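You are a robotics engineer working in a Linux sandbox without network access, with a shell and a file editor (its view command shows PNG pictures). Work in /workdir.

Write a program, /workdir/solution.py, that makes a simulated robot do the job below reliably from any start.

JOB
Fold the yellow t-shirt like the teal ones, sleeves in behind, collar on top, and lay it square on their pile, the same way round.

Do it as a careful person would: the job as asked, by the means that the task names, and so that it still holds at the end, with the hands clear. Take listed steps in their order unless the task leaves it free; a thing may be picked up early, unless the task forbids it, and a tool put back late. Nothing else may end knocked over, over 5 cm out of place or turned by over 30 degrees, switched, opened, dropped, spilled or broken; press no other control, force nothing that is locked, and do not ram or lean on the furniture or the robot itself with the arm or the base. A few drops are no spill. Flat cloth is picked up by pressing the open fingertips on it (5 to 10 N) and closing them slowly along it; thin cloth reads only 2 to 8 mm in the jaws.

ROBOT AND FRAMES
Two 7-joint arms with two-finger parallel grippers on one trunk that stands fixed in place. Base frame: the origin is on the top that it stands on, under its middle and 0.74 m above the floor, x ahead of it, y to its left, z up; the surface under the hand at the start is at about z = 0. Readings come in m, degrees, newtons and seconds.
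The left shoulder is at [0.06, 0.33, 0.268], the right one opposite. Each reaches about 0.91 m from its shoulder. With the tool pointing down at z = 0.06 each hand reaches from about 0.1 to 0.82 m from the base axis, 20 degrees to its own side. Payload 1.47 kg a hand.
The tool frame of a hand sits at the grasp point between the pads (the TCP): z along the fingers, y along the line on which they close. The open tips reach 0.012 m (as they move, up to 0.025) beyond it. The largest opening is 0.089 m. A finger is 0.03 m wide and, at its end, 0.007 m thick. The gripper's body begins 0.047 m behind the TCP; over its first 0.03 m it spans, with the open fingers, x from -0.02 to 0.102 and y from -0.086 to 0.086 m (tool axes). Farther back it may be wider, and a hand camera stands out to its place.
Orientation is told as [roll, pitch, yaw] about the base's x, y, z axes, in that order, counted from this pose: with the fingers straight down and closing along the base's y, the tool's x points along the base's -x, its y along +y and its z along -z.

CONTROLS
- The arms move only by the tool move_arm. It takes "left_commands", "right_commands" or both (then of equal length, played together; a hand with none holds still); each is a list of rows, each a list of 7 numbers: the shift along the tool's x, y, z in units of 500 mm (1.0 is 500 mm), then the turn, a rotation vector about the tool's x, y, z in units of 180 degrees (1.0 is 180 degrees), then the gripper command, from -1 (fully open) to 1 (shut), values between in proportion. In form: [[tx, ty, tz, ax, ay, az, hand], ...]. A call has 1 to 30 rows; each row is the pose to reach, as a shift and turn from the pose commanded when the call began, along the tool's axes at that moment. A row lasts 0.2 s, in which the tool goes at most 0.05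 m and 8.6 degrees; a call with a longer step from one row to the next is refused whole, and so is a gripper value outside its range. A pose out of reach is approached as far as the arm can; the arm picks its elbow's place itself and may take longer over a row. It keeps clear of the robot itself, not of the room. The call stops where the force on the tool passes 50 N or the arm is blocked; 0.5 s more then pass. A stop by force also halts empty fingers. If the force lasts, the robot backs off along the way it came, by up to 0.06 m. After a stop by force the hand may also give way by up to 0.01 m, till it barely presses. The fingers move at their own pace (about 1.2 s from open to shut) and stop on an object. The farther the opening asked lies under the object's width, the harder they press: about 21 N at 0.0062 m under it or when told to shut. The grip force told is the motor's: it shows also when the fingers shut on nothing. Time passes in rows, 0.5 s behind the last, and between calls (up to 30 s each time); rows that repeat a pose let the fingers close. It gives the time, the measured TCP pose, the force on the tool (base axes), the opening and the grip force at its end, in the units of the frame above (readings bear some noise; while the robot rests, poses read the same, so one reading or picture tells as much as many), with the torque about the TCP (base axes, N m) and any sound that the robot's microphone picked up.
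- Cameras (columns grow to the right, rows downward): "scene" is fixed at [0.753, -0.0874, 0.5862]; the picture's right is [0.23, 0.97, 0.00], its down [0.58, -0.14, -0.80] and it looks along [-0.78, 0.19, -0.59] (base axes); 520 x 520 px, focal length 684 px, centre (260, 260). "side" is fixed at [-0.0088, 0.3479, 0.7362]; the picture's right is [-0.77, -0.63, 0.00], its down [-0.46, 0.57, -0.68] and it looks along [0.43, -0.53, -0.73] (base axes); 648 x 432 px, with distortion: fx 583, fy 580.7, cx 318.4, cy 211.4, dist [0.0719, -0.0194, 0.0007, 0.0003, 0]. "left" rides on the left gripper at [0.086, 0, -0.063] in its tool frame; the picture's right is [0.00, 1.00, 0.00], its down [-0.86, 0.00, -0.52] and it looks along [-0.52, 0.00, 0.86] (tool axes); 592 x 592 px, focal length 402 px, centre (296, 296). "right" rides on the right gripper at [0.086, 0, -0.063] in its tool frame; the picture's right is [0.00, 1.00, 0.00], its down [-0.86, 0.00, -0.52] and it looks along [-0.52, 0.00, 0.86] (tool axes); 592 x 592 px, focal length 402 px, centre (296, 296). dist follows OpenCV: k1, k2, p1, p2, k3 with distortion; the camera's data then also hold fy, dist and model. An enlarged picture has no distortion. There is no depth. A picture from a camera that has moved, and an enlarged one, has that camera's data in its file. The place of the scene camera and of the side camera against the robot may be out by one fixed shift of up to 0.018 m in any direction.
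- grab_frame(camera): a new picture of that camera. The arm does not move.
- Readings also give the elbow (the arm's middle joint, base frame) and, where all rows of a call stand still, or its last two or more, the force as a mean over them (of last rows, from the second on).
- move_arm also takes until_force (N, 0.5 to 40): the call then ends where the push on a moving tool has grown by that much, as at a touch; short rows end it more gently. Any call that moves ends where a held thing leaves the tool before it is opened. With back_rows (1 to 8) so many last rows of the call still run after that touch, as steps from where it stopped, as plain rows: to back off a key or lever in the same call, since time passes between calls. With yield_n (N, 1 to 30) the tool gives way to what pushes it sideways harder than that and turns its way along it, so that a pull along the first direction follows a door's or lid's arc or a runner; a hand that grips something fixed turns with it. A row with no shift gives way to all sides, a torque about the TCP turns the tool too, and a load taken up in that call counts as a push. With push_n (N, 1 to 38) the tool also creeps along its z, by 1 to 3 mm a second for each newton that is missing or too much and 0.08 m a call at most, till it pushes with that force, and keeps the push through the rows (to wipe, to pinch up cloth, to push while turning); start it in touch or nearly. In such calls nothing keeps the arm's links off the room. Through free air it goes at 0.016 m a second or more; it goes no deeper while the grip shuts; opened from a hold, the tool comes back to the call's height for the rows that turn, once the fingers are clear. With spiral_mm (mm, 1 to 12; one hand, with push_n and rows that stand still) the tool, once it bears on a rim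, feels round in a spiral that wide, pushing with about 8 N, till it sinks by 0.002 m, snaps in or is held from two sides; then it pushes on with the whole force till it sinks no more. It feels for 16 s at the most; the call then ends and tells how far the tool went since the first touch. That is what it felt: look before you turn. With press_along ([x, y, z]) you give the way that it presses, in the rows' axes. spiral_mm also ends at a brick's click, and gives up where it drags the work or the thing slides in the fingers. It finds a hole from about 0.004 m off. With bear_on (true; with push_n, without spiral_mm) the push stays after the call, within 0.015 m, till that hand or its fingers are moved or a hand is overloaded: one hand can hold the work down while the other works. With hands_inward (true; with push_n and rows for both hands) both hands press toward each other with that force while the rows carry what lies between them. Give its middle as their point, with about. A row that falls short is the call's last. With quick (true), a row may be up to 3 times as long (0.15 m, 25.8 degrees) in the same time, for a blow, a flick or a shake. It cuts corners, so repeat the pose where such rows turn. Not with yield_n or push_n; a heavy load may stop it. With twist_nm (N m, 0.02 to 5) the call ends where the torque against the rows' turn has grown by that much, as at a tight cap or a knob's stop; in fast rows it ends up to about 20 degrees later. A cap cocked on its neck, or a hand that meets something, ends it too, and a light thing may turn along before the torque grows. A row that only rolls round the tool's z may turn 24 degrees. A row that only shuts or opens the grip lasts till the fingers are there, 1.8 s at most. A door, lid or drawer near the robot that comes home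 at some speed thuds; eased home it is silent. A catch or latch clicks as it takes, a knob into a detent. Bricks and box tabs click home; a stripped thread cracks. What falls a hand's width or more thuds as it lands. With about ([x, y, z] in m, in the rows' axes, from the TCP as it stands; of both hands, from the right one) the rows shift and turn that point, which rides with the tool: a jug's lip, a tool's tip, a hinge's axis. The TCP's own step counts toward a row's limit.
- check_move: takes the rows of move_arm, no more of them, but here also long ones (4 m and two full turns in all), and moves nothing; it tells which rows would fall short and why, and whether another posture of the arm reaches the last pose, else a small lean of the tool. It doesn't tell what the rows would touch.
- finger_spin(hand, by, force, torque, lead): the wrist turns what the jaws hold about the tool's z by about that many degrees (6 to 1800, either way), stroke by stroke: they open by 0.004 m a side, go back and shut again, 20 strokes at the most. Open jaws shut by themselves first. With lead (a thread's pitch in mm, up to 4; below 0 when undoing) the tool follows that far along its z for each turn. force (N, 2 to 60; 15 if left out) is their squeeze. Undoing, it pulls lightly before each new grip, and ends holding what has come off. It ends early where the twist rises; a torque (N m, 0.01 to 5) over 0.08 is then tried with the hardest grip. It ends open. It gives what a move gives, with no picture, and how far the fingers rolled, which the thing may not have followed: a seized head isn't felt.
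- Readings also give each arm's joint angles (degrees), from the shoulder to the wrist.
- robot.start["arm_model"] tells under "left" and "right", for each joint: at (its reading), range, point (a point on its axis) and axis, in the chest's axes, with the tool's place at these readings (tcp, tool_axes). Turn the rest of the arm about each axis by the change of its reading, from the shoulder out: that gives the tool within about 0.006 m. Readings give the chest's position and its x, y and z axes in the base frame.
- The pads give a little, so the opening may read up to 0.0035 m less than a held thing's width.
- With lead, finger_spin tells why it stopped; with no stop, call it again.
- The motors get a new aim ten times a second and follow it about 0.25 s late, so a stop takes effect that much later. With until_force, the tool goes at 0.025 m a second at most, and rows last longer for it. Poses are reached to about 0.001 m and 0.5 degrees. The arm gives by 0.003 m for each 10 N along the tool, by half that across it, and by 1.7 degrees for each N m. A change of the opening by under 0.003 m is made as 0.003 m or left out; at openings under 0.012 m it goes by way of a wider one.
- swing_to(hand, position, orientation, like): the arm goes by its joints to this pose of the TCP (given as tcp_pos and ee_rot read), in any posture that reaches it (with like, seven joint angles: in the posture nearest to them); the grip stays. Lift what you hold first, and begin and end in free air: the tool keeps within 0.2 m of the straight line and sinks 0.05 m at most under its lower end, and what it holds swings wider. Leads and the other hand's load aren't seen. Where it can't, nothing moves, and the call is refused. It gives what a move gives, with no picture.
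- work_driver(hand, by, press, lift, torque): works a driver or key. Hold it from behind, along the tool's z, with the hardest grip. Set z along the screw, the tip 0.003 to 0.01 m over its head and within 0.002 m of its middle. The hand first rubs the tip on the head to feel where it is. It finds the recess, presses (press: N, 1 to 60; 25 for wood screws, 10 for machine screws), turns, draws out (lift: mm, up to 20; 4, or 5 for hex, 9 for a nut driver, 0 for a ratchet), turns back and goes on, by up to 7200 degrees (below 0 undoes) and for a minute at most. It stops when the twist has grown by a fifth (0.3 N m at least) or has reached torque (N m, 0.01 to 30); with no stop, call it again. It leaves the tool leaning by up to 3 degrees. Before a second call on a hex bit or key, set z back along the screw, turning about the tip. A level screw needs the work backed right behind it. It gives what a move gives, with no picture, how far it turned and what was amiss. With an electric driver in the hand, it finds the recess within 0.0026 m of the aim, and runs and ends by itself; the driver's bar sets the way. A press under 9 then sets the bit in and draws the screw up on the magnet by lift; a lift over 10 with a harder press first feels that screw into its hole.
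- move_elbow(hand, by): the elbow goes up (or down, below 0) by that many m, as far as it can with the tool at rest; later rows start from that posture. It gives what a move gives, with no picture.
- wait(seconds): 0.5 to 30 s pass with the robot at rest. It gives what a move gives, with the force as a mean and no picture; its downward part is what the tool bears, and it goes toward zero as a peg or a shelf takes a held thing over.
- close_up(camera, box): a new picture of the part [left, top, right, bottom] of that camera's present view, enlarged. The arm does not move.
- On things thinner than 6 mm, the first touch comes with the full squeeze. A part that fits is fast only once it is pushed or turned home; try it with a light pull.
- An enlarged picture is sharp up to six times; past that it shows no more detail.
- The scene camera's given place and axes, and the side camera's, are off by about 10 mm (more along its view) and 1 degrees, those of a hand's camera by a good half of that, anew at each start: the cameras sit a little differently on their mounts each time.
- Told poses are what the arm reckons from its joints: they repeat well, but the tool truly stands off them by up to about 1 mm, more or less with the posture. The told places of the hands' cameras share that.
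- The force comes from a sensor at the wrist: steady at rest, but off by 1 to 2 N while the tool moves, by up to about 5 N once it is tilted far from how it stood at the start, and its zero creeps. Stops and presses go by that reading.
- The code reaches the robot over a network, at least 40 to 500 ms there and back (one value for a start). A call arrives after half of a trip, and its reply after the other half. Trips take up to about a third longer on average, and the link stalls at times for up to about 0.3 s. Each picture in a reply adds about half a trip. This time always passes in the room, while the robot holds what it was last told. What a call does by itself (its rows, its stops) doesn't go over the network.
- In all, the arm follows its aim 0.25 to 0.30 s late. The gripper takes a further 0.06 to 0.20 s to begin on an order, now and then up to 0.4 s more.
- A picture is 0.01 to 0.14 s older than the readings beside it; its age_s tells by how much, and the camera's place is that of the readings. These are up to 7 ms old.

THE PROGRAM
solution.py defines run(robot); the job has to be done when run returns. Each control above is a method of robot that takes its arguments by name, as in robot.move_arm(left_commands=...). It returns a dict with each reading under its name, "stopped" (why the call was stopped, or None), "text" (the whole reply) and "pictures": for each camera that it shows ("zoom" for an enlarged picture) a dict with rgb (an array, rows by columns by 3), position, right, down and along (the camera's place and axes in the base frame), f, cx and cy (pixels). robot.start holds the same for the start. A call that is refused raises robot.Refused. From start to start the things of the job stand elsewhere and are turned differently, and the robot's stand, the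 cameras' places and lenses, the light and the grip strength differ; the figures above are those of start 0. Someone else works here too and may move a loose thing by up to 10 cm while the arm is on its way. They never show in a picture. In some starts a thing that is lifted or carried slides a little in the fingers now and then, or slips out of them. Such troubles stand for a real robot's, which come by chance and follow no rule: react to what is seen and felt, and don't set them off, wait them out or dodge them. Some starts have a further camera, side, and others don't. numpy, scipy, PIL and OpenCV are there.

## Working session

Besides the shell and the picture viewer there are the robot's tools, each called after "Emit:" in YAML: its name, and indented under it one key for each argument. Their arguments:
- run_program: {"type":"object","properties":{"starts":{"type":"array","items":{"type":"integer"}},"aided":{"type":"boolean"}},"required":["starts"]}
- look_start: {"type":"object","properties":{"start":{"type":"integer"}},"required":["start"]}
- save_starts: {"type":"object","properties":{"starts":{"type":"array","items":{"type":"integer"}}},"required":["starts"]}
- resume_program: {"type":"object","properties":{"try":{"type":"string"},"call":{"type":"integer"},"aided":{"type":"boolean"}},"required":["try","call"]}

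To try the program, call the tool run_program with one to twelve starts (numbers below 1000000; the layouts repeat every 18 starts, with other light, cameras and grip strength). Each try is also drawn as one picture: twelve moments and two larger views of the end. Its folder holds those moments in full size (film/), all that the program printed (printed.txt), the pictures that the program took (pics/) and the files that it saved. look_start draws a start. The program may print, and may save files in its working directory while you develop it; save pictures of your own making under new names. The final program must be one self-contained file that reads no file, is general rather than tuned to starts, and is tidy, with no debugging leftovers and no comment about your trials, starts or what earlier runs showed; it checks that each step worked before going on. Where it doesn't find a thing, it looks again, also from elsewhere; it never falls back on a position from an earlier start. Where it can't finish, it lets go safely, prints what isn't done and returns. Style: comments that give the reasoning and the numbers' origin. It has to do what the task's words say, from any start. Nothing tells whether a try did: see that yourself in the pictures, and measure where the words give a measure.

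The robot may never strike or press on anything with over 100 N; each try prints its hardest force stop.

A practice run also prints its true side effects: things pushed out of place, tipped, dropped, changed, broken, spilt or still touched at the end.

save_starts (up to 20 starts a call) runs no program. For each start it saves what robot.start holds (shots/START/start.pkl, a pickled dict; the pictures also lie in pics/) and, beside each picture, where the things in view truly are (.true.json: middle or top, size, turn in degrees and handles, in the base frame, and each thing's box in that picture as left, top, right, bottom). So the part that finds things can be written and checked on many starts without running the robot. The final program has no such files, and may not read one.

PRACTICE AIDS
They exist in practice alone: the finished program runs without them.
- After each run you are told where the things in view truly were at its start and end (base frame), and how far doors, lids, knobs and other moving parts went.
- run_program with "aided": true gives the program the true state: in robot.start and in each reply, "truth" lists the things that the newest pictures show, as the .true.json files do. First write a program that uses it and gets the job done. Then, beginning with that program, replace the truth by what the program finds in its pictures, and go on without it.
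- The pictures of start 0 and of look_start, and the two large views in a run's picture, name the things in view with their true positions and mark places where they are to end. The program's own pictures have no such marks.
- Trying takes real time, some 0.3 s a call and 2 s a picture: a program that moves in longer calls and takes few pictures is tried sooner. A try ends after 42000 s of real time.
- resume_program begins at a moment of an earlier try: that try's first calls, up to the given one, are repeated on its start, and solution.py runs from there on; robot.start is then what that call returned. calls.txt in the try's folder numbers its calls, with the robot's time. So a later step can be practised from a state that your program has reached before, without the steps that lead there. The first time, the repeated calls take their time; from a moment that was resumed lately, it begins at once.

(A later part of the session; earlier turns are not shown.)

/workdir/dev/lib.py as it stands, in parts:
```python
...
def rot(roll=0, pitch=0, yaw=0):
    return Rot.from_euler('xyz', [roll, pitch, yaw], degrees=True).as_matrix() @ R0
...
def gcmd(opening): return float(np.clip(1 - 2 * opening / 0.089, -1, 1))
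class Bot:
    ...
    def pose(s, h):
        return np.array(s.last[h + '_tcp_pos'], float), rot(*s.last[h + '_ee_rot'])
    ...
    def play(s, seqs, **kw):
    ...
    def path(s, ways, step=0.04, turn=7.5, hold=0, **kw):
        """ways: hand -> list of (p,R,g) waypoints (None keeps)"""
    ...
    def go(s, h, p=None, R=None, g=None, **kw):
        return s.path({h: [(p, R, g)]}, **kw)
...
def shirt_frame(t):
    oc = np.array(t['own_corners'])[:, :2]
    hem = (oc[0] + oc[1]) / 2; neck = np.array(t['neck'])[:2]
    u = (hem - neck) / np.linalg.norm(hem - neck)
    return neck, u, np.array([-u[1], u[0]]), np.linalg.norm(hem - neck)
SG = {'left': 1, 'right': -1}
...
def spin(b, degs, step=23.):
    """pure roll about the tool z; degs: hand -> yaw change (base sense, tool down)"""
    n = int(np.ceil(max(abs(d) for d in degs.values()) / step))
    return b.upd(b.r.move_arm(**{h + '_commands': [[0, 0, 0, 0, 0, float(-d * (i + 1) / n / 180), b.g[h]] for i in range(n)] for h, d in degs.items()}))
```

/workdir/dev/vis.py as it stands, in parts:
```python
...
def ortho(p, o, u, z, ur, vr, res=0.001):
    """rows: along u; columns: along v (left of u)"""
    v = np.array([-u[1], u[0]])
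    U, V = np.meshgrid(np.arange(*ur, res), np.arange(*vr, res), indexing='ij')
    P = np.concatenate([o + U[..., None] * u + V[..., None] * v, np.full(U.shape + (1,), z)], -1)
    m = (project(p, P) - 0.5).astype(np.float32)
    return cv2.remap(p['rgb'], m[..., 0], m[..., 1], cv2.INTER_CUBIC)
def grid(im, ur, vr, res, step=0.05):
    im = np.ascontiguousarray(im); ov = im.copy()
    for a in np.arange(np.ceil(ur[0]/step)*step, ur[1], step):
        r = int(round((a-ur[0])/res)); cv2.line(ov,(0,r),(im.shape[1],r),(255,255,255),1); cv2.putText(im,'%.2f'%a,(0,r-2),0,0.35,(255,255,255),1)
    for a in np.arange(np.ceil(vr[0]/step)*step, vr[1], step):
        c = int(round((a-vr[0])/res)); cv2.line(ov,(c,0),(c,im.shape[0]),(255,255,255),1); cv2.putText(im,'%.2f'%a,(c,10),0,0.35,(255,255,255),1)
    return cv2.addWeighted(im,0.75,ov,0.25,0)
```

```bash
cd /workdir; cat > dev/lib2.py <<'E'
LOG = open('log.txt', 'w')
def log(*a):
    print(*a, file=LOG); LOG.flush()
def project(p, P):
    d = P - np.asarray(p['position'])
    z = d @ np.asarray(p['along'])
    return np.stack([p['cx'] + p['f'] * (d @ np.asarray(p['right'])) / z, p['cy'] + p['f'] * (d @ np.asarray(p['down'])) / z], -1)
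def unproject(p, px, z):
    px = np.asarray(px, float)
    ray = np.asarray(p['along']) + ((px[..., :1] + .5 - p['cx']) * np.asarray(p['right']) + (px[..., 1:] + .5 - p['cy']) * np.asarray(p['down'])) / p['f']
    o = np.asarray(p['position'])
    return (o + ray * ((z - o[2]) / ray[..., 2:]))[..., :2]
def yellow(p):
    hsv = cv2.cvtColor(cv2.GaussianBlur(p['rgb'], (3, 3), 0), cv2.COLOR_RGB2HSV)
    m = ((hsv[..., 0] > 10) & (hsv[..., 0] < 32) & (hsv[..., 1] > 125) & (hsv[..., 2] > 35)).astype(np.uint8)
    m = cv2.morphologyEx(m, cv2.MORPH_OPEN, np.ones((3, 3), np.uint8))
    cs, _ = cv2.findContours(m, cv2.RETR_EXTERNAL, cv2.CHAIN_APPROX_NONE)
    return max(cs, key=cv2.contourArea)[:, 0]
def ext(o): return float(np.interp(o, [0, .02, .035, .05, .07, .089], [.025, .025, .0243, .0228, .0185, .012]))
def axrot(a, deg): return Rot.from_rotvec(np.array([a[0], a[1], 0.]) * np.radians(deg)).as_matrix()
def tcp(tip, R, o=0.): return np.asarray(tip, float) - R[:, 2] * ext(o)
def st(b, tag):
    r = b.last
    log('%-10s t=%.1f' % (tag, r['t']), ' | '.join('%s %s op %.4f F %s' % (h[0], np.round(r[h + '_tcp_pos'], 3).tolist(), r[h + '_opening'], r[h + '_ft_force']) for h in ('left', 'right')), r.get('stopped') or '', [l for l in r['text'].split('\n') if 'short' in l] or '')
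def pinch(b, spec, force=7, n=5):
    """spec: hand -> (inner fingertip point xyz, outward unit 2-vector, R, opening)"""
    ways = {}
    for h, (q, out, R, d) in spec.items():
        c = np.array([*(q[:2] + out * d / 2), q[2]])
        ways[h] = [(tcp(c + [0, 0, 0.03], R, d), R, gcmd(d))]
    b.path(ways, step=0.048, turn=8.3)
    b.path({h: [(w[0][0] - [0, 0, 0.028], w[0][1], w[0][2])] for h, w in ways.items()}, step=0.015)
    seqs = {}
    for h, (q, out, R, d) in spec.items():
        p, Rn = b.pose(h)
        seqs[h] = [(p, Rn, gcmd(d))] * 3
        for i in range(1, n + 1):
            o = d * (1 - i / n)
            seqs[h].append((p - np.array([*out, 0]) * (d - max(o, 0.004)) / 2, Rn, gcmd(o)))
        seqs[h] += [seqs[h][-1]] * 2
    b.play(seqs, push_n=force)
    st(b, 'pinched')
def carry(b, ends, axis, tilt, k, n, zend):
    """fingertips go on a half ellipse to ends (hand -> xy); the tools turn by tilt about axis"""
    seqs = {}
    for h, e in ends.items():
        p, R = b.pose(h); tip = p + R[:, 2] * ext(0)
        r = np.linalg.norm(e - tip[:2]) / 2
        seqs[h] = []
        for i in range(1, n + 1):
            th = np.pi * i / n; f = (1 - np.cos(th)) / 2
            Ri = axrot(axis, tilt * i / n) @ R
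            q = np.array([*(tip[:2] + f * (e - tip[:2])), tip[2] + f * (zend[h] - tip[2]) + k * r * np.sin(th)])
            seqs[h].append((tcp(q, Ri), Ri, 1.0))
    b.play(seqs); st(b, 'carried')
def release(b, hands, sweep, o=0.03, up=0.07):
    ways = {}
    for h in hands:
        p, R = b.pose(h)
        sw = np.array([*sweep, 0.])
        ways[h] = [(p, R, gcmd(o))] * 3 + [(p + sw * f + [0, 0, 0.002], R, gcmd(o)) for f in ((0.33, 0.67, 1) if np.any(sw) else ())] + [(p + sw + [0, 0, up], R, gcmd(o))]
    b.path(ways, step=0.035)
def overhead(b, c, name, z=0.34):
    R = rot(0, 31, 180)
    b.path({'left': [((0.36, 0.27, 0.16), rot(0, 0, 180), None)], 'right': [((c[0] - 0.06, c[1], z), R, -1.0)]}, step=0.048, turn=8.3)
    b.path({'right': [(None, None, None)]}) if 0 else None
    p = b.pic('right', name); log(name, b.truth['yellow t-shirt'])
    return p
E
cat > dev/e3.py <<'E'
KEY = {0: (0.101, -0.01), 1: (0.175, 0.005), 2: (0.116, -0.1), 3: (0.091, 0.026), 4: (0.105, -0.083), 5: (0.094, 0.041), 6: (0.137, -0.004), 7: (0.193, 0.022), 8: (0.16, 0.065), 9: (0.105, 0.008), 10: (0.115, -0.068), 11: (0.106, 0.029), 12: (0.081, 0.098), 13: (0.081, -0.023), 14: (0.096, 0.044), 15: (0.117, 0.01), 16: (0.143, 0.024), 17: (0.125, 0.13)}
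#       e      d     tilt k    sweep  half   pick
VAR = {0: (0.015, 0.025, 0, 0.8, 0.0, 'hv', 'edge'),
       1: (0.015, 0.025, 30, 0.8, 0.03, 'hu', 'scoop'),
       6: (0.022, 0.032, 0, 0.8, 0.03, 'hu', 'edge'),
       7: (0.022, 0.032, 30, 0.8, 0.0, 'hu', 'top'),
       8: (0.030, 0.040, 0, 0.8, 0.03, 'hu', 'scoop'),
       9: (0.030, 0.040, 30, 1.0, 0.03, 'hv', 'scoop'),
       15: (0.030, 0.025, 0, 1.0, 0.0, 'cv', 'edge'),
       16: (0.030, 0.025, 30, 0.8, 0.03, 'cu', 'edge'),
       2: (0.022, 0.032, 30, 1.0, 0.03, 'cv', 'scoop'),
       4: (0.022, 0.018, 30, 0.8, 0.03, 'hv', 'top'),
       11: (0.022, 0.032, 40, 0.6, 0.03, 'hv', 'edge'),
       17: (0.018, 0.028, 30, 1.0, 0.0, 'cu', 'scoop')}
def run(robot):
    b = Bot(robot); t0 = time.time()
    neck, u, v, L = shirt_frame(b.truth['yellow t-shirt'])
    key = min(KEY, key=lambda k: np.linalg.norm(neck - KEY[k]))
    e, d, tilt, k, sweep, half, pick = VAR[key]; log(key, VAR[key])
    yaw = np.degrees(np.arctan2(u[1], u[0]))
    P2 = lambda a, c: neck + a * u + c * v
    P = lambda a, c, z: np.array([*P2(a, c), z])
    spin(b, {'left': 170, 'right': -170})
    pc = np.array(b.truth['teal_top']['centre']) if 'teal_top' in b.truth else np.array([0.36, -0.4, 0])
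    b.go('right', (pc[0] - 0.06, pc[1], 0.27), rot(0, 31, 180), step=0.048, turn=8.3); b.pic('right', 'p0')
    overhead(b, P2(0.2, 0), 's0', 0.40)
    D = rot(0, 0, yaw + 180); w = 0.087
    for s in (1, -1):
        hh, hs = ('left', 'right') if s > 0 else ('right', 'left')
        if s < 0:
            b.path({'left': [(P(0.13, 0.12, 0.12), D, gcmd(d))], 'right': [(P(0.36, -0.12, 0.14), D, gcmd(d))]}, step=0.048, turn=8.3)
        else:
            b.path({'left': [(P(0.37, 0.15, 0.10), D, gcmd(d))], 'right': [(P(0.13, 0.0, 0.16), D, gcmd(d))]}, step=0.048, turn=8.3)
        vh, vs = 0.15 - e, 0.227 - e - 0.005
        pinch(b, {hh: (P(0.365, s * vh, 0.003), s * v, D, d), hs: (P(0.105, s * vs, 0.003), s * v, D, d)})
        b.pic(hh, 'g%d' % (s < 0))
        carry(b, {hh: P2(0.365, s * (2 * w - vh)), hs: P2(0.105, s * (2 * w - vs))}, u, s * tilt, k, 12, {hh: 0.013, hs: 0.013 if s > 0 else 0.017})
        b.pic(hh, 'c%d' % (s < 0))
        release(b, [hh, hs], -s * v * sweep)
        if s > 0:
            b.path({'left': [(P(0.33, 0.2, 0.12), D, None)], 'right': [(P(0.12, -0.08, 0.14), D, None)]}, step=0.048, turn=8.3)
        else:
            b.path({'left': [(P(0.13, 0.12, 0.12), D, None)], 'right': [(P(0.36, -0.10, 0.14), D, None)]}, step=0.048, turn=8.3)
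        pic = overhead(b, P2(0.2, 0), 's%d' % (1 + (s < 0)))
    # the strip as it lies
    pts = unproject(pic, yellow(pic), 0.008) - neck
    U, V = pts @ u, pts @ v
    uh = np.percentile(U, 95); u0 = np.array(b.truth['yellow t-shirt']['neck'])[:2] - neck
    sel = (U > 0.3) & (U < 0.36); vh0 = (V[sel].min() + V[sel].max()) / 2
    vc0 = u0 @ v; uc = u0 @ u
    log('strip', uh, uc, vh0, vc0, V[sel].max() - V[sel].min())
    spec, ends = {}, {}
    for h, s in SG.items():
        if half[1] == 'u':
            R = rot(0, 0, yaw + s * 270); off = 0.06; ee = 0.028
            if half[0] == 'h': spec[h] = (P(uh - ee, vh0 + s * off, 0.006), u, R, 0.04); ends[h] = P2(uc + 0.005 + ee, vc0 + s * off)
            else: spec[h] = (P(uc + ee + 0.002, vc0 + s * off, 0.006), -u, R, 0.045); ends[h] = P2(uh - ee, vh0 + s * off)
        else:
            R = D; off = 0.066
            if half[0] == 'h': spec[h] = (P(uh - 0.018, vh0 + s * off, 0.006), s * v, R, 0.035); ends[h] = P2(uc + 0.005 + 0.018, vc0 + s * off)
            else: spec[h] = (P(uc + 0.025, vc0 + s * off, 0.006), s * v, R, 0.035); ends[h] = P2(uh - 0.02, vh0 + s * off)
    b.path({h: [(np.array([*(sp[0][:2] + SG[h] * v * 0.05), 0.12]), sp[2], gcmd(sp[3]))] for h, sp in spec.items()}, step=0.048, turn=8.3)
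    pinch(b, spec)
    b.pic('left', 'g2')
    sg = -1 if half[0] == 'h' else 1
    carry(b, ends, v, 0 if half[1] == 'v' else (sg * 20 if sg > 0 else 0), 0.75, 16, {h: 0.022 for h in SG})
    b.pic('left', 'c2')
    release(b, ['left', 'right'], sg * u * 0.0)
    b.path({h: [(b.pose(h)[0] + np.array([*(SG[h] * v * 0.05 - sg * u * 0.08), 0.04]), rot(0, 0, yaw + SG[h] * 225), None)] for h in SG}, step=0.048, turn=8.3)
    pic = overhead(b, P2(0.1 if half[0] == 'h' else 0.3, 0), 's3', 0.27)
    pts = unproject(pic, yellow(pic), 0.012) - neck
    U, V = pts @ u, pts @ v
    vm = (np.percentile(V, 3) + np.percentile(V, 97)) / 2
    uf = U[abs(V - vm) < 0.03].max()
    log('package', U.min(), uf, V.min(), V.max())
    # take the far end with the right hand
    R = rot(0, 0, yaw - 90)
    b.go('right', P(uf, vm, 0.13), R, gcmd(0.05), step=0.048, turn=8.3)
    if pick == 'edge':
        pinch(b, {'right': (P(uf - 0.04, vm, 0.012), u, R, 0.055)}, force=9, n=7)
    elif pick == 'top':
        pinch(b, {'right': (P(uf - 0.06, vm, 0.012), u, R, 0.05)}, force=9, n=7)
    else:
        T = 40; Rs = axrot(v, T) @ R; o = 0.05
        dn = -np.cross(np.array([*v, 0]), Rs[:, 2]); dn *= -np.sign(dn[2])       # closing line, toward the lower finger
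        def at(uu, oo, z): return P(uu, vm, z + 0.007 * np.sin(np.radians(T))) - dn * oo / 2 - Rs[:, 2] * ext(oo)
        b.path({'right': [(at(uf + 0.015, o, 0.03), Rs, gcmd(o))]}, step=0.048, turn=8.3)
        b.path({'right': [(at(uf + 0.015, o, -0.004), Rs, gcmd(o))]}, step=0.01, until_force=2); st(b, 'down')
        zt = b.pose('right')[0][2] - at(0, o, 0)[2]; log('table at', zt)
        b.path({'right': [(at(uf - 0.03, o, zt), Rs, gcmd(o))]}, step=0.01); st(b, 'under')
        b.pic('right', 'under')
        b.play({'right': [(at(uf - 0.03, max(oo, 0.012), zt + 0.001), Rs, gcmd(oo)) for oo in (0.042, 0.034, 0.026, 0.018, 0.01, 0, 0, 0)]}); st(b, 'shut')
    b.pic('right', 'g3')
    p, Rn = b.pose('right')
    top = P(uf - 0.10, vm, 0.29)
    b.path({'right': [(p + np.array([*(-u * 0.015), 0.08]), Rn, 1.0), (top, R, 1.0)],
            'left': [(None, None, None), (top + np.array([0.16, 0.26, -0.14]), rot(0, -25, -125 + 360), -1.0)]}, step=0.03, turn=8.3); st(b, 'lifted')
    b.pic('left', 'hang'); log(b.truth['yellow t-shirt'])
    pt = b.truth['teal_top']; pc = np.array(pt['centre'])[:2]; py = pt['yaw'] - 90
    pu = np.array([np.cos(np.radians(py)), np.sin(np.radians(py))]); pv = np.array([-pu[1], pu[0]])
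    Q = lambda a, z: np.array([*(pc + pu * a), z])
    s0 = Q(-0.09, 0.29); s0 = s0 if np.linalg.norm(s0[:2] - [0.06, -0.33]) > 0.22 else Q(-0.03, 0.29)
    Rp = rot(0, 0, py - 270)
    b.path({'right': [((top + s0) / 2 + [0.06, 0, 0], rot(0, 0, (yaw - 90 + py - 270) / 2), 1.0), (s0, Rp, 1.0)]}, step=0.03, turn=8.3); st(b, 'over pile')
    b.pic('left', 'hang2')
    Re = axrot(pv, 35) @ Rp
    b.path({'right': [(Q(-0.06, 0.23), Rp, 1.0), (Q(0.03, 0.13), axrot(pv, 20) @ Rp, 1.0), (tcp(Q(0.075, 0.056), Re), Re, 1.0)]}, step=0.02); st(b, 'laid')
    b.pic('left', 'laid')
    p, Rn = b.pose('right')
    b.path({'right': [(p, Rn, gcmd(0.035))] * 3 + [(p + np.array([*(pu * 0.04), 0.02]), Rn, None), (p + np.array([*(pu * 0.04), 0.1]), Rn, None)]}, step=0.02)
    overhead(b, pc, 's4', 0.27)
    log('wall', time.time() - t0)
E
cat dev/lib.py dev/lib2.py dev/e3.py > solution.py
cat > dev/fake.py <<'E'
"""A kinematic stand-in for the robot: checks row limits and catches slips in the code."""
import pickle, json, glob, sys, os, numpy as np, importlib.util, tempfile
from scipy.spatial.transform import Rotation as Rot
R0 = np.diag([-1., 1., -1.])
class Fake:
    class Refused(Exception): pass
    def __init__(s, n):
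        s.start = pickle.load(open(f'/workdir/shots/{n}/start.pkl', 'rb')); th = {}
        for f in glob.glob(f'/workdir/shots/{n}/pics/*.true.json'):
            for t in json.load(open(f))['things']: th[t['name'] + str(t['centre'])] = t
        s.start['truth'] = s.truth = list(th.values()); s.st = {k: v for k, v in s.start.items() if k != 'pictures'}
    def move_arm(s, left_commands=None, right_commands=None, **kw):
        s.st = dict(s.st)
        if left_commands and right_commands: assert len(left_commands) == len(right_commands)
        for h, rows in (('left', left_commands), ('right', right_commands)):
            if not rows: continue
            assert 1 <= len(rows) <= 30
            prev = np.zeros(7)
            for r in np.array(rows):
                assert np.linalg.norm(r[:3] - prev[:3]) * .5 <= 0.05 * (3 if kw.get('quick') else 1) + 1e-9, ('step', h, r, prev)
                d = (Rot.from_rotvec(prev[3:6] * np.pi).inv() * Rot.from_rotvec(r[3:6] * np.pi)).as_rotvec(degrees=True)
                assert np.linalg.norm(d) <= (25.8 if kw.get('quick') else 24 if np.allclose(r[:3], prev[:3]) and np.allclose(d[:2], 0) else 8.6), ('turn', h, d)
                assert abs(r[6]) <= 1; prev = r
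            R = Rot.from_euler('xyz', s.st[h + '_ee_rot'], degrees=True).as_matrix() @ R0
            s.st[h + '_tcp_pos'] = (np.array(s.st[h + '_tcp_pos']) + R @ r[:3] * .5).round(4).tolist()
            s.st[h + '_ee_rot'] = Rot.from_matrix(R @ Rot.from_rotvec(r[3:6] * np.pi).as_matrix() @ R0).as_euler('xyz', degrees=True).round(1).tolist()
            s.st[h + '_opening'] = max(0.004, (1 - r[6]) * 0.0445)
        s.st['t'] += len(left_commands or right_commands) * .2 + .7
        return s.st
    def grab_frame(s, camera):
        s.st['t'] += .3
        if camera not in ('left', 'right'): return {**s.st, 'pictures': {camera: s.start['pictures'][camera]}}
        import cv2
        R = Rot.from_euler('xyz', s.st[camera + '_ee_rot'], degrees=True).as_matrix() @ R0
        p = dict(position=np.array(s.st[camera + '_tcp_pos']) + R @ [0.086, 0, -0.063], right=R @ [0, 1, 0], down=R @ [-.856, 0, -.517], along=R @ [-.517, 0, .856], f=402., cx=296., cy=296.)
        im = np.full((592, 592, 3), 120, np.uint8)
        t = [x for x in s.truth if 'yellow' in x['name']][0]; P = np.array(t['own_corners'] + [t['neck']])[[0, 1, 2, 4, 3]] - p['position']
        z = np.maximum(P @ p['along'], 0.01)
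        cv2.fillPoly(im, [np.stack([296 + 402 * P @ p['right'] / z, 296 + 402 * P @ p['down'] / z], 1).astype(np.int32)], (180, 120, 40))
        return {**s.st, 'pictures': {camera: {**p, 'rgb': im}}}
if __name__ == '__main__':
    for n in map(int, sys.argv[1:]):
        os.chdir(tempfile.mkdtemp())
        sp = importlib.util.spec_from_file_location('sol', '/workdir/solution.py'); m = importlib.util.module_from_spec(sp); sp.loader.exec_module(m)
        f = Fake(n); m.run(f); print(n, 'ok, t =', round(f.st['t'], 1), os.getcwd())
E
python3 dev/fake.py 0 1 6 7 8 9 15 16 2 4 11 17
```

```text
0 ok, t = 86.6 /tmp/tmpxovmgmxa
1 ok, t = 93.2 /tmp/tmpp6ehc42z
6 ok, t = 88.4 /tmp/tmpg050p5bt
7 ok, t = 86.6 /tmp/tmprvjys8vv
8 ok, t = 89.8 /tmp/tmpgm97bai_
9 ok, t = 90.8 /tmp/tmp912pnjsz
15 ok, t = 87.2 /tmp/tmp3uajkhkb
16 ok, t = 90.6 /tmp/tmpxq4dhxx9
2 ok, t = 89.2 /tmp/tmpkuvr0ppz
4 ok, t = 88.6 /tmp/tmp9_82mobk
11 ok, t = 88.2 /tmp/tmp8qh74r1q
17 ok, t = 89.4 /tmp/tmpv00uv1q6
```

```bash
cd /workdir; sed -i 's/top + np.array(\[0.16, 0.26, -0.14\]), rot(0, -25, -125 + 360)/top + np.array([0.16, 0.26, -0.11]), rot(0, -45, -125 + 360)/' dev/e3.py; cat dev/lib.py dev/lib2.py dev/e3.py > solution.py; python3 dev/fake.py 0 1
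```

```text
0 ok, t = 86.8 /tmp/tmpy7h8ytxg
1 ok, t = 93.4 /tmp/tmp28kaalx6
```

Emit:
run_program:
  starts: [0,1,6,7,8,9,15,16,2,4,11,17]
  aided: true

```text
start 0: the program ran to its end; ended at 113 s after 52 calls; force stops 0; side effects: none; picture: runs/004_start0/film.png
truly, at the start (base frame, m): yellow t-shirt middle [0.278, 0.023, 0.002], its own corners (two of the hem, then the upper outer ends) [[0.452, 0.209, 0.002], [0.507, -0.087, 0.003], [0.221, -0.222, 0.003], [0.137, 0.231, 0.003]], the middle of its top edge [0.101, -0.01, 0.002], 100% lying open; folded teal t-shirt middle [0.425, -0.343, 0.03], turned 94.0 degrees; folded teal t-shirt middle [0.42, -0.35, 0.01], turned 91.0 degrees
truly, at the end (base frame, m): yellow t-shirt middle [0.449, -0.346, 0.056], its own corners (two of the hem, then the upper outer ends) [[0.351, -0.392, 0.046], [0.365, -0.29, 0.042], [0.47, -0.388, 0.049], [0.463, -0.293, 0.052]], the middle of its top edge [0.359, -0.344, 0.065], 26% lying open; folded teal t-shirt middle [0.425, -0.343, 0.03], turned 94.0 degrees; folded teal t-shirt middle [0.42, -0.35, 0.01], turned 91.0 degrees

start 1: the program ran to its end; ended at 112 s after 54 calls; force stops 0; side effects: none; picture: runs/004_start1/film.png
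truly, at the start (base frame, m): yellow t-shirt middle [0.351, 0.04, 0.002], its own corners (two of the hem, then the upper outer ends) [[0.523, 0.227, 0.002], [0.581, -0.068, 0.003], [0.296, -0.205, 0.003], [0.208, 0.246, 0.003]], the middle of its top edge [0.175, 0.005, 0.002], 100% lying open; folded teal t-shirt middle [0.424, -0.419, 0.03], turned 76.0 degrees; folded teal t-shirt middle [0.42, -0.423, 0.01], turned 73.0 degrees
truly, at the end (base frame, m): yellow t-shirt middle [0.39, -0.416, 0.063], its own corners (two of the hem, then the upper outer ends) [[0.433, -0.44, 0.042], [0.402, -0.397, 0.044], [0.319, -0.355, 0.079], [0.359, -0.398, 0.046]], the middle of its top edge [0.335, -0.355, 0.033], 27% lying open; folded teal t-shirt middle [0.424, -0.419, 0.03], turned 76.0 degrees; folded teal t-shirt middle [0.42, -0.423, 0.01], turned 73.0 degrees
STOP stopped in row 4 (right hand): the force on the tool changed by as much as was asked; the commanded pose now lies on the row's line, as far along as the tool got

start 6: the program ran to its end; ended at 95 s after 52 calls; force stops 0; side effects: none; picture: runs/004_start6/film.png
truly, at the start (base frame, m): yellow t-shirt middle [0.317, 0.004, 0.002], its own corners (two of the hem, then the upper outer ends) [[0.515, 0.163, 0.002], [0.528, -0.138, 0.003], [0.226, -0.231, 0.003], [0.206, 0.229, 0.003]], the middle of its top edge [0.137, -0.004, 0.002], 100% lying open; folded teal t-shirt middle [0.283, -0.432, 0.03], turned 93.0 degrees; folded teal t-shirt middle [0.277, -0.438, 0.01], turned 91.0 degrees
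truly, at the end (base frame, m): yellow t-shirt middle [0.3, -0.434, 0.062], its own corners (two of the hem, then the upper outer ends) [[0.264, -0.476, 0.042], [0.264, -0.353, 0.056], [0.264, -0.487, 0.07], [0.29, -0.39, 0.072]], the middle of its top edge [0.231, -0.431, 0.043], 22% lying open; folded teal t-shirt middle [0.283, -0.432, 0.03], turned 93.0 degrees; shelf pin box middle [0.44, 0.455, 0.009], turned 174.0 degrees; folded teal t-shirt middle [0.277, -0.438, 0.01], turned 91.0 degrees; brown mailer left inner wall middle [0.445, 0.551, 0.002], turned to 0.0 degrees (shut 90.0, open 0.0); brown mailer left wall top middle [0.445, 0.585, 0.002], turned to 0.0 degrees (shut 90.0, open 0.0); brown mailer left outer wall middle [0.445, 0.62, 0.002], turned to -0.0 degrees (shut 90.0, open 0.0); brown mailer left front ear middle [0.534, 0.629, 0.002], turned to -0.0 degrees (shut 90.0, open 0.0)
truly, parts that move: brown mailer left inner wall turns from 90 (shut) to 0 (open) degrees: 0 at the start, 0 to 0 on the way, 0 at the end; brown mailer left wall top turns from 90 (shut) to 0 (open) degrees: 0 at the start, 0 to 0 on the way, 0 at the end; brown mailer left outer wall turns from 90 (shut) to 0 (open) degrees: -0 at the start, -0 to -0 on the way, -0 at the end; brown mailer left front ear turns from 90 (shut) to 0 (open) degrees: -0 at the start, -0 to -0 on the way, -0 at the end

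start 7: the program ran to its end; ended at 96 s after 52 calls; force stops 0; side effects: none; picture: runs/004_start7/film.png
truly, at the start (base frame, m): yellow t-shirt middle [0.373, 0.031, 0.002], its own corners (two of the hem, then the upper outer ends) [[0.571, 0.191, 0.002], [0.585, -0.11, 0.003], [0.283, -0.204, 0.003], [0.261, 0.256, 0.003]], the middle of its top edge [0.193, 0.022, 0.002], 100% lying open; folded teal t-shirt middle [0.376, -0.371, 0.03], turned 109.0 degrees; folded teal t-shirt middle [0.373, -0.382, 0.01], turned 107.0 degrees
truly, at the end (base frame, m): yellow t-shirt middle [0.419, -0.367, 0.062], its own corners (two of the hem, then the upper outer ends) [[0.358, -0.419, 0.045], [0.357, -0.339, 0.043], [0.416, -0.409, 0.065], [0.405, -0.342, 0.055]], the middle of its top edge [0.338, -0.387, 0.042], 20% lying open; folded teal t-shirt middle [0.376, -0.371, 0.03], turned 109.0 degrees; folded teal t-shirt middle [0.373, -0.382, 0.01], turned 107.0 degrees

start 8: the program ran to its end; ended at 109 s after 54 calls; force stops 0; side effects: none; picture: runs/004_start8/film.png
truly, at the start (base frame, m): yellow t-shirt middle [0.34, 0.057, 0.002], its own corners (two of the hem, then the upper outer ends) [[0.552, 0.199, 0.002], [0.538, -0.102, 0.003], [0.229, -0.168, 0.003], [0.249, 0.292, 0.003]], the middle of its top edge [0.16, 0.065, 0.002], 100% lying open; folded teal t-shirt middle [0.438, -0.37, 0.03], turned 99.0 degrees; folded teal t-shirt middle [0.433, -0.379, 0.01], turned 96.0 degrees
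truly, at the end (base frame, m): yellow t-shirt middle [0.436, -0.368, 0.058], its own corners (two of the hem, then the upper outer ends) [[0.419, -0.466, 0.041], [0.405, -0.333, 0.042], [0.306, -0.325, 0.002], [0.395, -0.34, 0.056]], the middle of its top edge [0.373, -0.378, 0.043], 30% lying open; folded teal t-shirt middle [0.438, -0.37, 0.03], turned 99.0 degrees; folded teal t-shirt middle [0.433, -0.379, 0.01], turned 96.0 degrees
STOP stopped in row 4 (right hand): the force on the tool changed by as much as was asked; the commanded pose now lies on the row's line, as far along as the tool got

start 9: the program ran to its end; ended at 100 s after 54 calls; force stops 0; side effects: none; picture: runs/004_start9/film.png
truly, at the start (base frame, m): yellow t-shirt middle [0.285, 0.018, 0.002], its own corners (two of the hem, then the upper outer ends) [[0.482, 0.179, 0.002], [0.498, -0.122, 0.003], [0.196, -0.217, 0.003], [0.172, 0.242, 0.003]], the middle of its top edge [0.105, 0.008, 0.002], 100% lying open; folded teal t-shirt middle [0.276, -0.391, 0.03], turned 80.0 degrees; folded teal t-shirt middle [0.271, -0.395, 0.01], turned 77.0 degrees
truly, at the end (base frame, m): yellow t-shirt middle [0.282, -0.333, 0.05], its own corners (two of the hem, then the upper outer ends) [[0.226, -0.318, 0.077], [0.343, -0.392, 0.088], [0.305, -0.272, 0.032], [0.251, -0.28, 0.039]], the middle of its top edge [0.268, -0.214, 0.002], 25% lying open; folded teal t-shirt middle [0.276, -0.391, 0.03], turned 80.0 degrees; folded teal t-shirt middle [0.271, -0.395, 0.01], turned 77.0 degrees
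STOP stopped in row 5 (right hand): the arm was blocked (hand on the other arm); the commanded pose is now the measured one
STOP stopped in row 4 (right hand): the force on the tool changed by as much as was asked; the commanded pose now lies on the row's line, as far along as the tool got

start 15: the program ran to its end; ended at 102 s after 52 calls; force stops 0; side effects: none; picture: runs/004_start15/film.png
truly, at the start (base frame, m): yellow t-shirt middle [0.293, 0.046, 0.002], its own corners (two of the hem, then the upper outer ends) [[0.465, 0.234, 0.002], [0.524, -0.061, 0.003], [0.24, -0.2, 0.003], [0.149, 0.252, 0.003]], the middle of its top edge [0.117, 0.01, 0.002], 100% lying open; folded teal t-shirt middle [0.401, -0.42, 0.03], turned 75.0 degrees; folded teal t-shirt middle [0.397, -0.423, 0.01], turned 72.0 degrees; shelf pin box middle [0.39, 0.505, 0.009], turned 174.0 degrees
truly, at the end (base frame, m): yellow t-shirt middle [0.38, -0.369, 0.049], its own corners (two of the hem, then the upper outer ends) [[0.386, -0.228, 0.006], [0.456, -0.305, 0.015], [0.305, -0.324, 0.026], [0.33, -0.439, 0.042]], the middle of its top edge [0.469, -0.427, 0.044], 31% lying open; folded teal t-shirt middle [0.401, -0.42, 0.03], turned 75.0 degrees; folded teal t-shirt middle [0.397, -0.423, 0.01], turned 72.0 degrees; shelf pin box middle [0.39, 0.505, 0.009], turned 174.0 degrees; wax tin middle [0.25, 0.57, 0.009], turned 78.0 degrees; brown mailer left inner wall middle [0.395, 0.601, 0.002], turned to 0.0 degrees (shut 90.0, open 0.0); brown mailer left wall top middle [0.395, 0.635, 0.002], turned to 0.0 degrees (shut 90.0, open 0.0); brown mailer left outer wall middle [0.395, 0.67, 0.002], turned to -0.0 degrees (shut 90.0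, open 0.0); brown mailer left back ear middle [0.306, 0.679, 0.002], turned to 0.0 degrees (shut 90.0, open 0.0)
truly, parts that move: brown mailer left inner wall turns from 90 (shut) to 0 (open) degrees: 0 at the start, 0 to 0 on the way, 0 at the end; brown mailer left wall top turns from 90 (shut) to 0 (open) degrees: 0 at the start, 0 to 0 on the way, 0 at the end; brown mailer left outer wall turns from 90 (shut) to 0 (open) degrees: -0 at the start, -0 to -0 on the way, -0 at the end; brown mailer left back ear turns from 90 (shut) to 0 (open) degrees: 0 at the start, 0 to 0 on the way, 0 at the end; brown mailer left front ear turns from 90 (shut) to 0 (open) degrees: -0 at the start, -0 to -0 on the way, -0 at the end

start 16: the program ran to its end; ended at 108 s after 52 calls; force stops 0; side effects: none; picture: runs/004_start16/film.png
truly, at the start (base frame, m): yellow t-shirt middle [0.322, 0.045, 0.002], its own corners (two of the hem, then the upper outer ends) [[0.508, 0.219, 0.002], [0.544, -0.08, 0.002], [0.249, -0.195, 0.003], [0.195, 0.262, 0.003]], the middle of its top edge [0.143, 0.024, 0.002], 100% lying open; folded teal t-shirt middle [0.403, -0.391, 0.03], turned 59.0 degrees; folded teal t-shirt middle [0.401, -0.396, 0.01], turned 56.0 degrees; shelf pin box middle [0.44, 0.505, 0.009], turned 174.0 degrees
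truly, at the end (base frame, m): yellow t-shirt middle [0.39, -0.39, 0.058], its own corners (two of the hem, then the upper outer ends) [[0.38, -0.361, 0.063], [0.413, -0.347, 0.085], [0.394, -0.262, 0.054], [0.347, -0.405, 0.058]], the middle of its top edge [0.497, -0.451, 0.049], 33% lying open; folded teal t-shirt middle [0.403, -0.391, 0.03], turned 59.0 degrees; folded teal t-shirt middle [0.401, -0.396, 0.01], turned 56.0 degrees; shelf pin box middle [0.44, 0.505, 0.009], turned 174.0 degrees; wax tin middle [0.3, 0.57, 0.009], turned 78.0 degrees; brown mailer left inner wall middle [0.445, 0.601, 0.002], turned to 0.0 degrees (shut 90.0, open 0.0); brown mailer left wall top middle [0.445, 0.635, 0.002], turned to 0.0 degrees (shut 90.0, open 0.0); brown mailer left back ear middle [0.356, 0.679, 0.002], turned to 0.0 degrees (shut 90.0, open 0.0); brown mailer left outer wall middle [0.445, 0.67, 0.002], turned to -0.0 degrees (shut 90.0, open 0.0)
truly, parts that move: brown mailer left inner wall turns from 90 (shut) to 0 (open) degrees: 0 at the start, 0 to 0 on the way, 0 at the end; brown mailer left wall top turns from 90 (shut) to 0 (open) degrees: 0 at the start, 0 to 0 on the way, 0 at the end; brown mailer left back ear turns from 90 (shut) to 0 (open) degrees: 0 at the start, 0 to 0 on the way, 0 at the end; brown mailer left outer wall turns from 90 (shut) to 0 (open) degrees: -0 at the start, -0 to -0 on the way, -0 at the end; brown mailer left front ear turns from 90 (shut) to 0 (open) degrees: -0 at the start, -0 to -0 on the way, -0 at the end

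start 2: the program ran to its end; ended at 94 s after 54 calls; force stops 0; side effects: none; picture: runs/004_start2/film.png
truly, at the start (base frame, m): yellow t-shirt middle [0.293, -0.067, 0.002], its own corners (two of the hem, then the upper outer ends) [[0.467, 0.119, 0.002], [0.522, -0.177, 0.003], [0.236, -0.312, 0.003], [0.152, 0.141, 0.003]], the middle of its top edge [0.116, -0.1, 0.002], 100% lying open; folded teal t-shirt middle [0.362, -0.463, 0.03], turned 120.0 degrees; folded teal t-shirt middle [0.362, -0.47, 0.01], turned 118.0 degrees
truly, at the end (base frame, m): yellow t-shirt middle [0.296, -0.069, 0.009], its own corners (two of the hem, then the upper outer ends) [[0.482, 0.003, 0.018], [0.49, -0.067, 0.019], [0.188, -0.067, 0.022], [0.225, -0.123, 0.025]], the middle of its top edge [0.127, -0.126, 0.002], 44% lying open; shelf pin box middle [0.44, 0.405, 0.009], turned 174.0 degrees; folded teal t-shirt middle [0.362, -0.463, 0.03], turned 120.0 degrees; wax tin middle [0.3, 0.47, 0.009], turned 78.0 degrees; folded teal t-shirt middle [0.362, -0.47, 0.01], turned 118.0 degrees; brown mailer left inner wall middle [0.445, 0.501, 0.002], turned to 0.0 degrees (shut 90.0, open 0.0); brown mailer left wall top middle [0.445, 0.535, 0.002], turned to 0.0 degrees (shut 90.0, open 0.0); brown mailer left back ear middle [0.356, 0.579, 0.002], turned to 0.0 degrees (shut 90.0, open 0.0); brown mailer left outer wall middle [0.445, 0.57, 0.002], turned to -0.0 degrees (shut 90.0, open 0.0); brown mailer left lid wing middle [0.265, 0.59, 0.002], turned to 0.0 degrees (shut 90.0, open 0.0); brown mailer left front ear middle [0.534, 0.579, 0.002], turned to -0.0 degrees (shut 90.0, open 0.0)
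truly, parts that move: brown mailer left inner wall turns from 90 (shut) to 0 (open) degrees: 0 at the start, 0 to 0 on the way, 0 at the end; brown mailer left wall top turns from 90 (shut) to 0 (open) degrees: 0 at the start, 0 to 0 on the way, 0 at the end; brown mailer left back ear turns from 90 (shut) to 0 (open) degrees: 0 at the start, 0 to 0 on the way, 0 at the end; brown mailer left outer wall turns from 90 (shut) to 0 (open) degrees: -0 at the start, -0 to -0 on the way, -0 at the end; brown mailer left lid wing turns from 90 (shut) to 0 (open) degrees: 0 at the start, 0 to 0 on the way, 0 at the end; brown mailer left front ear turns from 90 (shut) to 0 (open) degrees: -0 at the start, -0 to -0 on the way, -0 at the end

start 4: the program crashed; ended at 10 s after 9 calls; force stops 0; side effects: none; picture: runs/004_start4/film.png
truly, at the start (base frame, m): yellow t-shirt middle [0.28, -0.043, 0.002], its own corners (two of the hem, then the upper outer ends) [[0.447, 0.149, 0.002], [0.513, -0.145, 0.003], [0.232, -0.29, 0.003], [0.131, 0.159, 0.003]], the middle of its top edge [0.105, -0.083, 0.002], 100% lying open; folded teal t-shirt middle [0.345, -0.474, 0.03], turned 82.0 degrees; folded teal t-shirt middle [0.34, -0.478, 0.01], turned 79.0 degrees
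truly, at the end (base frame, m): yellow t-shirt middle [0.28, -0.043, 0.002], its own corners (two of the hem, then the upper outer ends) [[0.447, 0.149, 0.002], [0.513, -0.145, 0.003], [0.232, -0.29, 0.003], [0.131, 0.159, 0.003]], the middle of its top edge [0.105, -0.083, 0.002], 100% lying open; folded teal t-shirt middle [0.345, -0.474, 0.03], turned 82.0 degrees; folded teal t-shirt middle [0.34, -0.478, 0.01], turned 79.0 degrees
Traceback (most recent call last):
  File "solution.py", line 203, in run
    pinch(b, {hh: (P(0.365, s * vh, 0.003), s * v, D, d), hs: (P(0.105, s * vs, 0.003), s * v, D, d)})
    ~~~~~^^^^^^^^^^^^^^^^^^^^^^^^^^^^^^^^^^^^^^^^^^^^^^^^^^^^^^^^^^^^^^^^^^^^^^^^^^^^^^^^^^^^^^^^^^^^^
  File "solution.py", line 132, in pinch
    b.path({h: [(w[0][0] - [0, 0, 0.028], w[0][1], w[0][2])] for h, w in ways.items()}, step=0.015)
    ~~~~~~^^^^^^^^^^^^^^^^^^^^^^^^^^^^^^^^^^^^^^^^^^^^^^^^^^^^^^^^^^^^^^^^^^^^^^^^^^^^^^^^^^^^^^^^^
  File "solution.py", line 66, in path
    return s.play(seqs, **kw)
           ~~~~~~^^^^^^^^^^^^
  File "solution.py", line 43, in play
    r = s.upd(s.r.move_arm(**a, **kw))
              ~~~~~~~~~~~~^^^^^^^^^^^
Refused: row 1 steps farther than a row can; nothing moved

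start 11: the program ran to its end; ended at 85 s after 52 calls; force stops 0; side effects: none; picture: runs/004_start11/film.png
truly, at the start (base frame, m): yellow t-shirt middle [0.284, 0.055, 0.002], its own corners (two of the hem, then the upper outer ends) [[0.465, 0.234, 0.002], [0.509, -0.063, 0.003], [0.218, -0.187, 0.003], [0.15, 0.268, 0.003]], the middle of its top edge [0.106, 0.029, 0.002], 100% lying open; folded teal t-shirt middle [0.333, -0.353, 0.03], turned 107.0 degrees; folded teal t-shirt middle [0.33, -0.363, 0.01], turned 104.0 degrees
truly, at the end (base frame, m): yellow t-shirt middle [0.314, -0.381, 0.078], its own corners (two of the hem, then the upper outer ends) [[0.367, -0.392, 0.042], [0.315, -0.316, 0.048], [0.256, -0.302, 0.042], [0.35, -0.375, 0.087]], the middle of its top edge [0.319, -0.375, 0.053], 18% lying open; folded teal t-shirt middle [0.333, -0.353, 0.03], turned 107.0 degrees; folded teal t-shirt middle [0.33, -0.363, 0.01], turned 104.0 degrees

start 17: the program ran to its end; ended at 100 s after 54 calls; force stops 0; side effects: none; picture: runs/004_start17/film.png
truly, at the start (base frame, m): yellow t-shirt middle [0.301, 0.096, 0.002], its own corners (two of the hem, then the upper outer ends) [[0.531, 0.205, 0.002], [0.474, -0.091, 0.003], [0.158, -0.111, 0.003], [0.246, 0.341, 0.003]], the middle of its top edge [0.125, 0.13, 0.002], 100% lying open; folded teal t-shirt middle [0.443, -0.353, 0.03], turned 101.0 degrees; folded teal t-shirt middle [0.439, -0.362, 0.01], turned 98.0 degrees
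truly, at the end (base frame, m): yellow t-shirt middle [0.418, -0.308, 0.047], its own corners (two of the hem, then the upper outer ends) [[0.46, -0.383, 0.101], [0.507, -0.343, 0.066], [0.434, -0.236, 0.054], [0.359, -0.259, 0.043]], the middle of its top edge [0.416, -0.199, 0.002], 30% lying open; folded teal t-shirt middle [0.443, -0.353, 0.03], turned 101.0 degrees; folded teal t-shirt middle [0.439, -0.362, 0.01], turned 98.0 degrees
STOP stopped in row 4 (right hand): the force on the tool changed by as much as was asked; the commanded pose now lies on the row's line, as far along as the tool got
```

```bash
cd /workdir; grep -h wall runs/004*/log.txt; cut -c1-330 runs/004_start6/log.txt
```

```text
wall 2787.368916749954
wall 2326.455996274948
wall 1946.9214899539948
wall 2357.1376876831055
wall 2391.3120782375336
wall 1981.16899061203
wall 1570.2174978256226
wall 2489.4368669986725
wall 2532.381618976593
wall 2688.450482606888
wall 2255.3872952461243
6 (0.022, 0.032, 0, 0.8, 0.03, 'hu', 'edge')
s0 {'name': 'yellow t-shirt', 'centre': [0.317, 0.004, 0.002], 'corners': [[0.528, -0.138, 0.003], [0.515, 0.163, 0.002], [0.206, 0.229, 0.003], [0.226, -0.231, 0.003]], 'top_z': 0.008, 'own_corners': [[0.515, 0.163, 0.002], [0.528, -0.138, 0.003], [0.226, -0.231, 0.003], [0.206, 0.229, 0.003]], 'lies_open': 1.0, 'neck': [0.137,
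pinched    t=16.6 l [0.498, 0.142, 0.026] op 0.0039 F [-0.5, 1.8, 7.5] | r [0.234, 0.204, 0.027] op 0.0037 F [0.6, 1.0, 5.8]  
carried    t=19.7 l [0.498, 0.057, 0.035] op 0.0037 F [-0.2, 0.1, 1.5] | r [0.243, -0.027, 0.035] op 0.0037 F [0.3, 0.0, 2.9]  
s1 {'name': 'yellow t-shirt', 'centre': [0.32, -0.024, 0.004], 'corners': [[0.529, -0.135, 0.002], [0.519, 0.096, 0.004], [0.136, 0.068, 0.003], [0.226, -0.227, 0.003]], 'top_z': 0.019, 'own_corners': [[0.52, 0.042, 0.014], [0.529, -0.135, 0.002], [0.226, -0.227, 0.003], [0.233, -0.056, 0.019]], 'lies_open': 0.79, 'neck': [0.139
pinched    t=36.2 l [0.251, -0.203, 0.026] op 0.0028 F [-0.1, 0.5, 7.2] | r [0.509, -0.117, 0.027] op 0.0039 F [0.5, -0.7, 5.8]  
carried    t=39.4 l [0.239, 0.029, 0.038] op 0.0028 F [0.5, -0.1, 1.4] | r [0.502, -0.034, 0.035] op 0.0039 F [-0.4, 0.0, 1.6]  
s2 {'name': 'yellow t-shirt', 'centre': [0.319, 0.01, 0.007], 'corners': [[0.522, -0.068, 0.002], [0.518, 0.094, 0.004], [0.14, 0.077, 0.006], [0.142, -0.068, 0.004]], 'top_z': 0.03, 'own_corners': [[0.519, 0.042, 0.014], [0.519, -0.015, 0.018], [0.227, 0.063, 0.027], [0.234, -0.024, 0.017]], 'lies_open': 0.51, 'neck': [0.14, 0.
strip 0.3860940737358436 0.0031687352011358933 0.003673029737841088 0.0038677018014684488 0.1669080189161715
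pinched    t=54.8 l [0.496, 0.075, 0.028] op 0.0055 F [1.2, 0.4, 7.4] | r [0.502, -0.044, 0.029] op 0.0044 F [0.5, 0.9, 7.1]  
carried    t=58.9 l [0.168, 0.062, 0.045] op 0.0053 F [0.0, -0.6, 0.6] | r [0.173, -0.059, 0.045] op 0.0044 F [-0.2, 0.2, 0.7]  
s3 {'name': 'yellow t-shirt', 'centre': [0.245, 0.002, 0.013], 'corners': [[0.333, -0.069, 0.013], [0.318, 0.09, 0.008], [0.145, 0.076, 0.006], [0.183, -0.109, 0.013]], 'top_z': 0.051, 'own_corners': [[0.137, 0.025, 0.004], [0.233, -0.105, 0.003], [0.228, 0.067, 0.015], [0.238, -0.028, 0.015]], 'lies_open': 0.28, 'neck': [0.145,
package -0.004811135432346011 0.19728266156253657 -0.11265861045158837 0.09099780437483303
pinched    t=75.4 l [0.359, 0.27, 0.16] op 0.0299 F [0.0, -0.2, -0.2] | r [0.299, -0.005, 0.033] op 0.0097 F [1.9, 0.8, 9.5]  
lifted     t=78.5 l [0.395, 0.249, 0.181] op 0.0888 F [0.0, -0.5, 0.1] | r [0.232, -0.011, 0.285] op 0.0092 F [-0.4, -0.2, -0.4]  
{'name': 'yellow t-shirt', 'centre': [0.228, -0.008, 0.192], 'corners': [[0.27, 0.067, 0.24], [0.19, 0.044, 0.113], [0.192, -0.103, 0.129], [0.259, -0.068, 0.092]], 'top_z': 0.282, 'own_corners': [[0.208, 0.022, 0.083], [0.219, -0.069, 0.112], [0.236, 0.047, 0.166], [0.233, -0.038, 0.185]], 'lies_open': 0.12, 'neck': [0.227, -0.
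over pile  t=83.7 l [0.395, 0.25, 0.18] op 0.0888 F [0.2, -0.5, 0.1] | r [0.253, -0.434, 0.291] op 0.0076 F [0.0, 0.2, -0.4]  
laid       t=88.2 l [0.395, 0.25, 0.18] op 0.0888 F [0.3, -0.5, 0.1] | r [0.372, -0.427, 0.077] op 0.0069 F [-0.3, -0.5, 0.4]  
s4 {'name': 'yellow t-shirt', 'centre': [0.3, -0.434, 0.062], 'corners': [[0.374, -0.366, 0.069], [0.204, -0.381, 0.06], [0.217, -0.498, 0.07], [0.36, -0.514, 0.061]], 'top_z': 0.099, 'own_corners': [[0.264, -0.476, 0.042], [0.264, -0.353, 0.056], [0.264, -0.487, 0.07], [0.29, -0.39, 0.072]], 'lies_open': 0.22, 'neck': [0.231, -
wall 2489.4368669986725
```

```bash
cd /workdir; cat > stages.py <<'E'
import sys,glob,os,re,ast; sys.path.insert(0,'dev')
from vis import *
import json
# usage: stages.py run stage[,stage] [starts]   (s*: shirt frame, s4/p*: pile frame)
run=sys.argv[1]; names=sys.argv[2].split(','); 
dirs=sorted(glob.glob(f'runs/{run}_start*'),key=lambda d:int(d.split('start')[1]))
if len(sys.argv)>3 and sys.argv[3]!='all': dirs=[f'runs/{run}_start{s}' for s in sys.argv[3].split(',')]
res=float(os.environ.get('RES',0.0012)); cols=int(os.environ.get('COLS',6))
def truth(n):
    th={}
    for f in glob.glob(f'shots/{n%18}/pics/*.true.json'):
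        for t in json.load(open(f))['things']: th[t['name']+('T' if t['centre'][2]>0.02 else '')]=t
    return th
ims=[]
for nm in names:
  for d in dirs:
    n=int(d.split('start')[1]); th=truth(n)
    if not os.path.exists(f'{d}/{nm}.pkl'): continue
    p=pickle.load(open(f'{d}/{nm}.pkl','rb'))
    if nm[0]=='p' or nm=='s4':
        t=th['folded teal t-shirtT']; o=np.array(t['centre'][:2]); a=np.radians(t['yaw']-90); u=np.array([np.cos(a),np.sin(a)]); ur,vr,z=(-0.16,0.16),(-0.15,0.15),0.055
    else:
        t=th['yellow t-shirt']; o=np.array(t['neck'][:2]); u=np.mean(t['own_corners'][:2],0)[:2]-o; u/=np.linalg.norm(u)
        ur,vr,z=((-0.04,0.42),(-0.15,0.15),0.01) if nm[:2]!='s3' or os.environ.get('FULL') else ((-0.06,0.26),(-0.15,0.15),0.018)
    im=ortho(p,o,u,z,ur,vr,res); im=np.clip(im*(165/np.percentile(im[...,0],90)),0,255).astype(np.uint8)
    im=grid(im,ur,vr,res)
    cv2.putText(im,f'{n} {nm}',(30,30),0,0.6,(0,255,0),2); ims.append(im)
H=max(i.shape[0] for i in ims); ims=[np.pad(i,((0,H-i.shape[0]),(0,2),(0,0))) for i in ims]
rows=[np.hstack(ims[i:i+cols]) for i in range(0,len(ims),cols)]
W=max(r.shape[1] for r in rows)
cv2.imwrite('view/a.png',np.vstack([np.pad(r,((0,0),(0,W-r.shape[1]),(0,0))) for r in rows])[:,:,::-1])
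E
python3 stages.py 004 s2; grep -h "^[0-9]" runs/004*/log.txt | sort -n; cat runs/004_start4/calls.txt; cat runs/004_start4/log.txt | cut -c1-100
```

```text
0 (0.015, 0.025, 0, 0.8, 0.0, 'hv', 'edge')
1 (0.015, 0.025, 30, 0.8, 0.03, 'hu', 'scoop')
2 (0.022, 0.032, 30, 1.0, 0.03, 'cv', 'scoop')
4 (0.022, 0.018, 30, 0.8, 0.03, 'hv', 'top')
6 (0.022, 0.032, 0, 0.8, 0.03, 'hu', 'edge')
7 (0.022, 0.032, 30, 0.8, 0.0, 'hu', 'top')
8 (0.03, 0.04, 0, 0.8, 0.03, 'hu', 'scoop')
9 (0.03, 0.04, 30, 1.0, 0.03, 'hv', 'scoop')
11 (0.022, 0.032, 40, 0.6, 0.03, 'hv', 'edge')
15 (0.03, 0.025, 0, 1.0, 0.0, 'cv', 'edge')
16 (0.03, 0.025, 30, 0.8, 0.03, 'cu', 'edge')
17 (0.018, 0.028, 30, 1.0, 0.0, 'cu', 'scoop')
1 2.5 s move_arm
2 3.5 s move_arm
3 3.7 s grab_frame
4 5.6 s move_arm
5 5.8 s grab_frame
6 7.4 s move_arm
7 8.9 s move_arm
8 9.9 s move_arm
4 (0.022, 0.018, 30, 0.8, 0.03, 'hv', 'top')
s0 {'name': 'yellow t-shirt', 'centre': [0.28, -0.043, 0.002], 'corners': [[0.513, -0.145, 0.003], [
```

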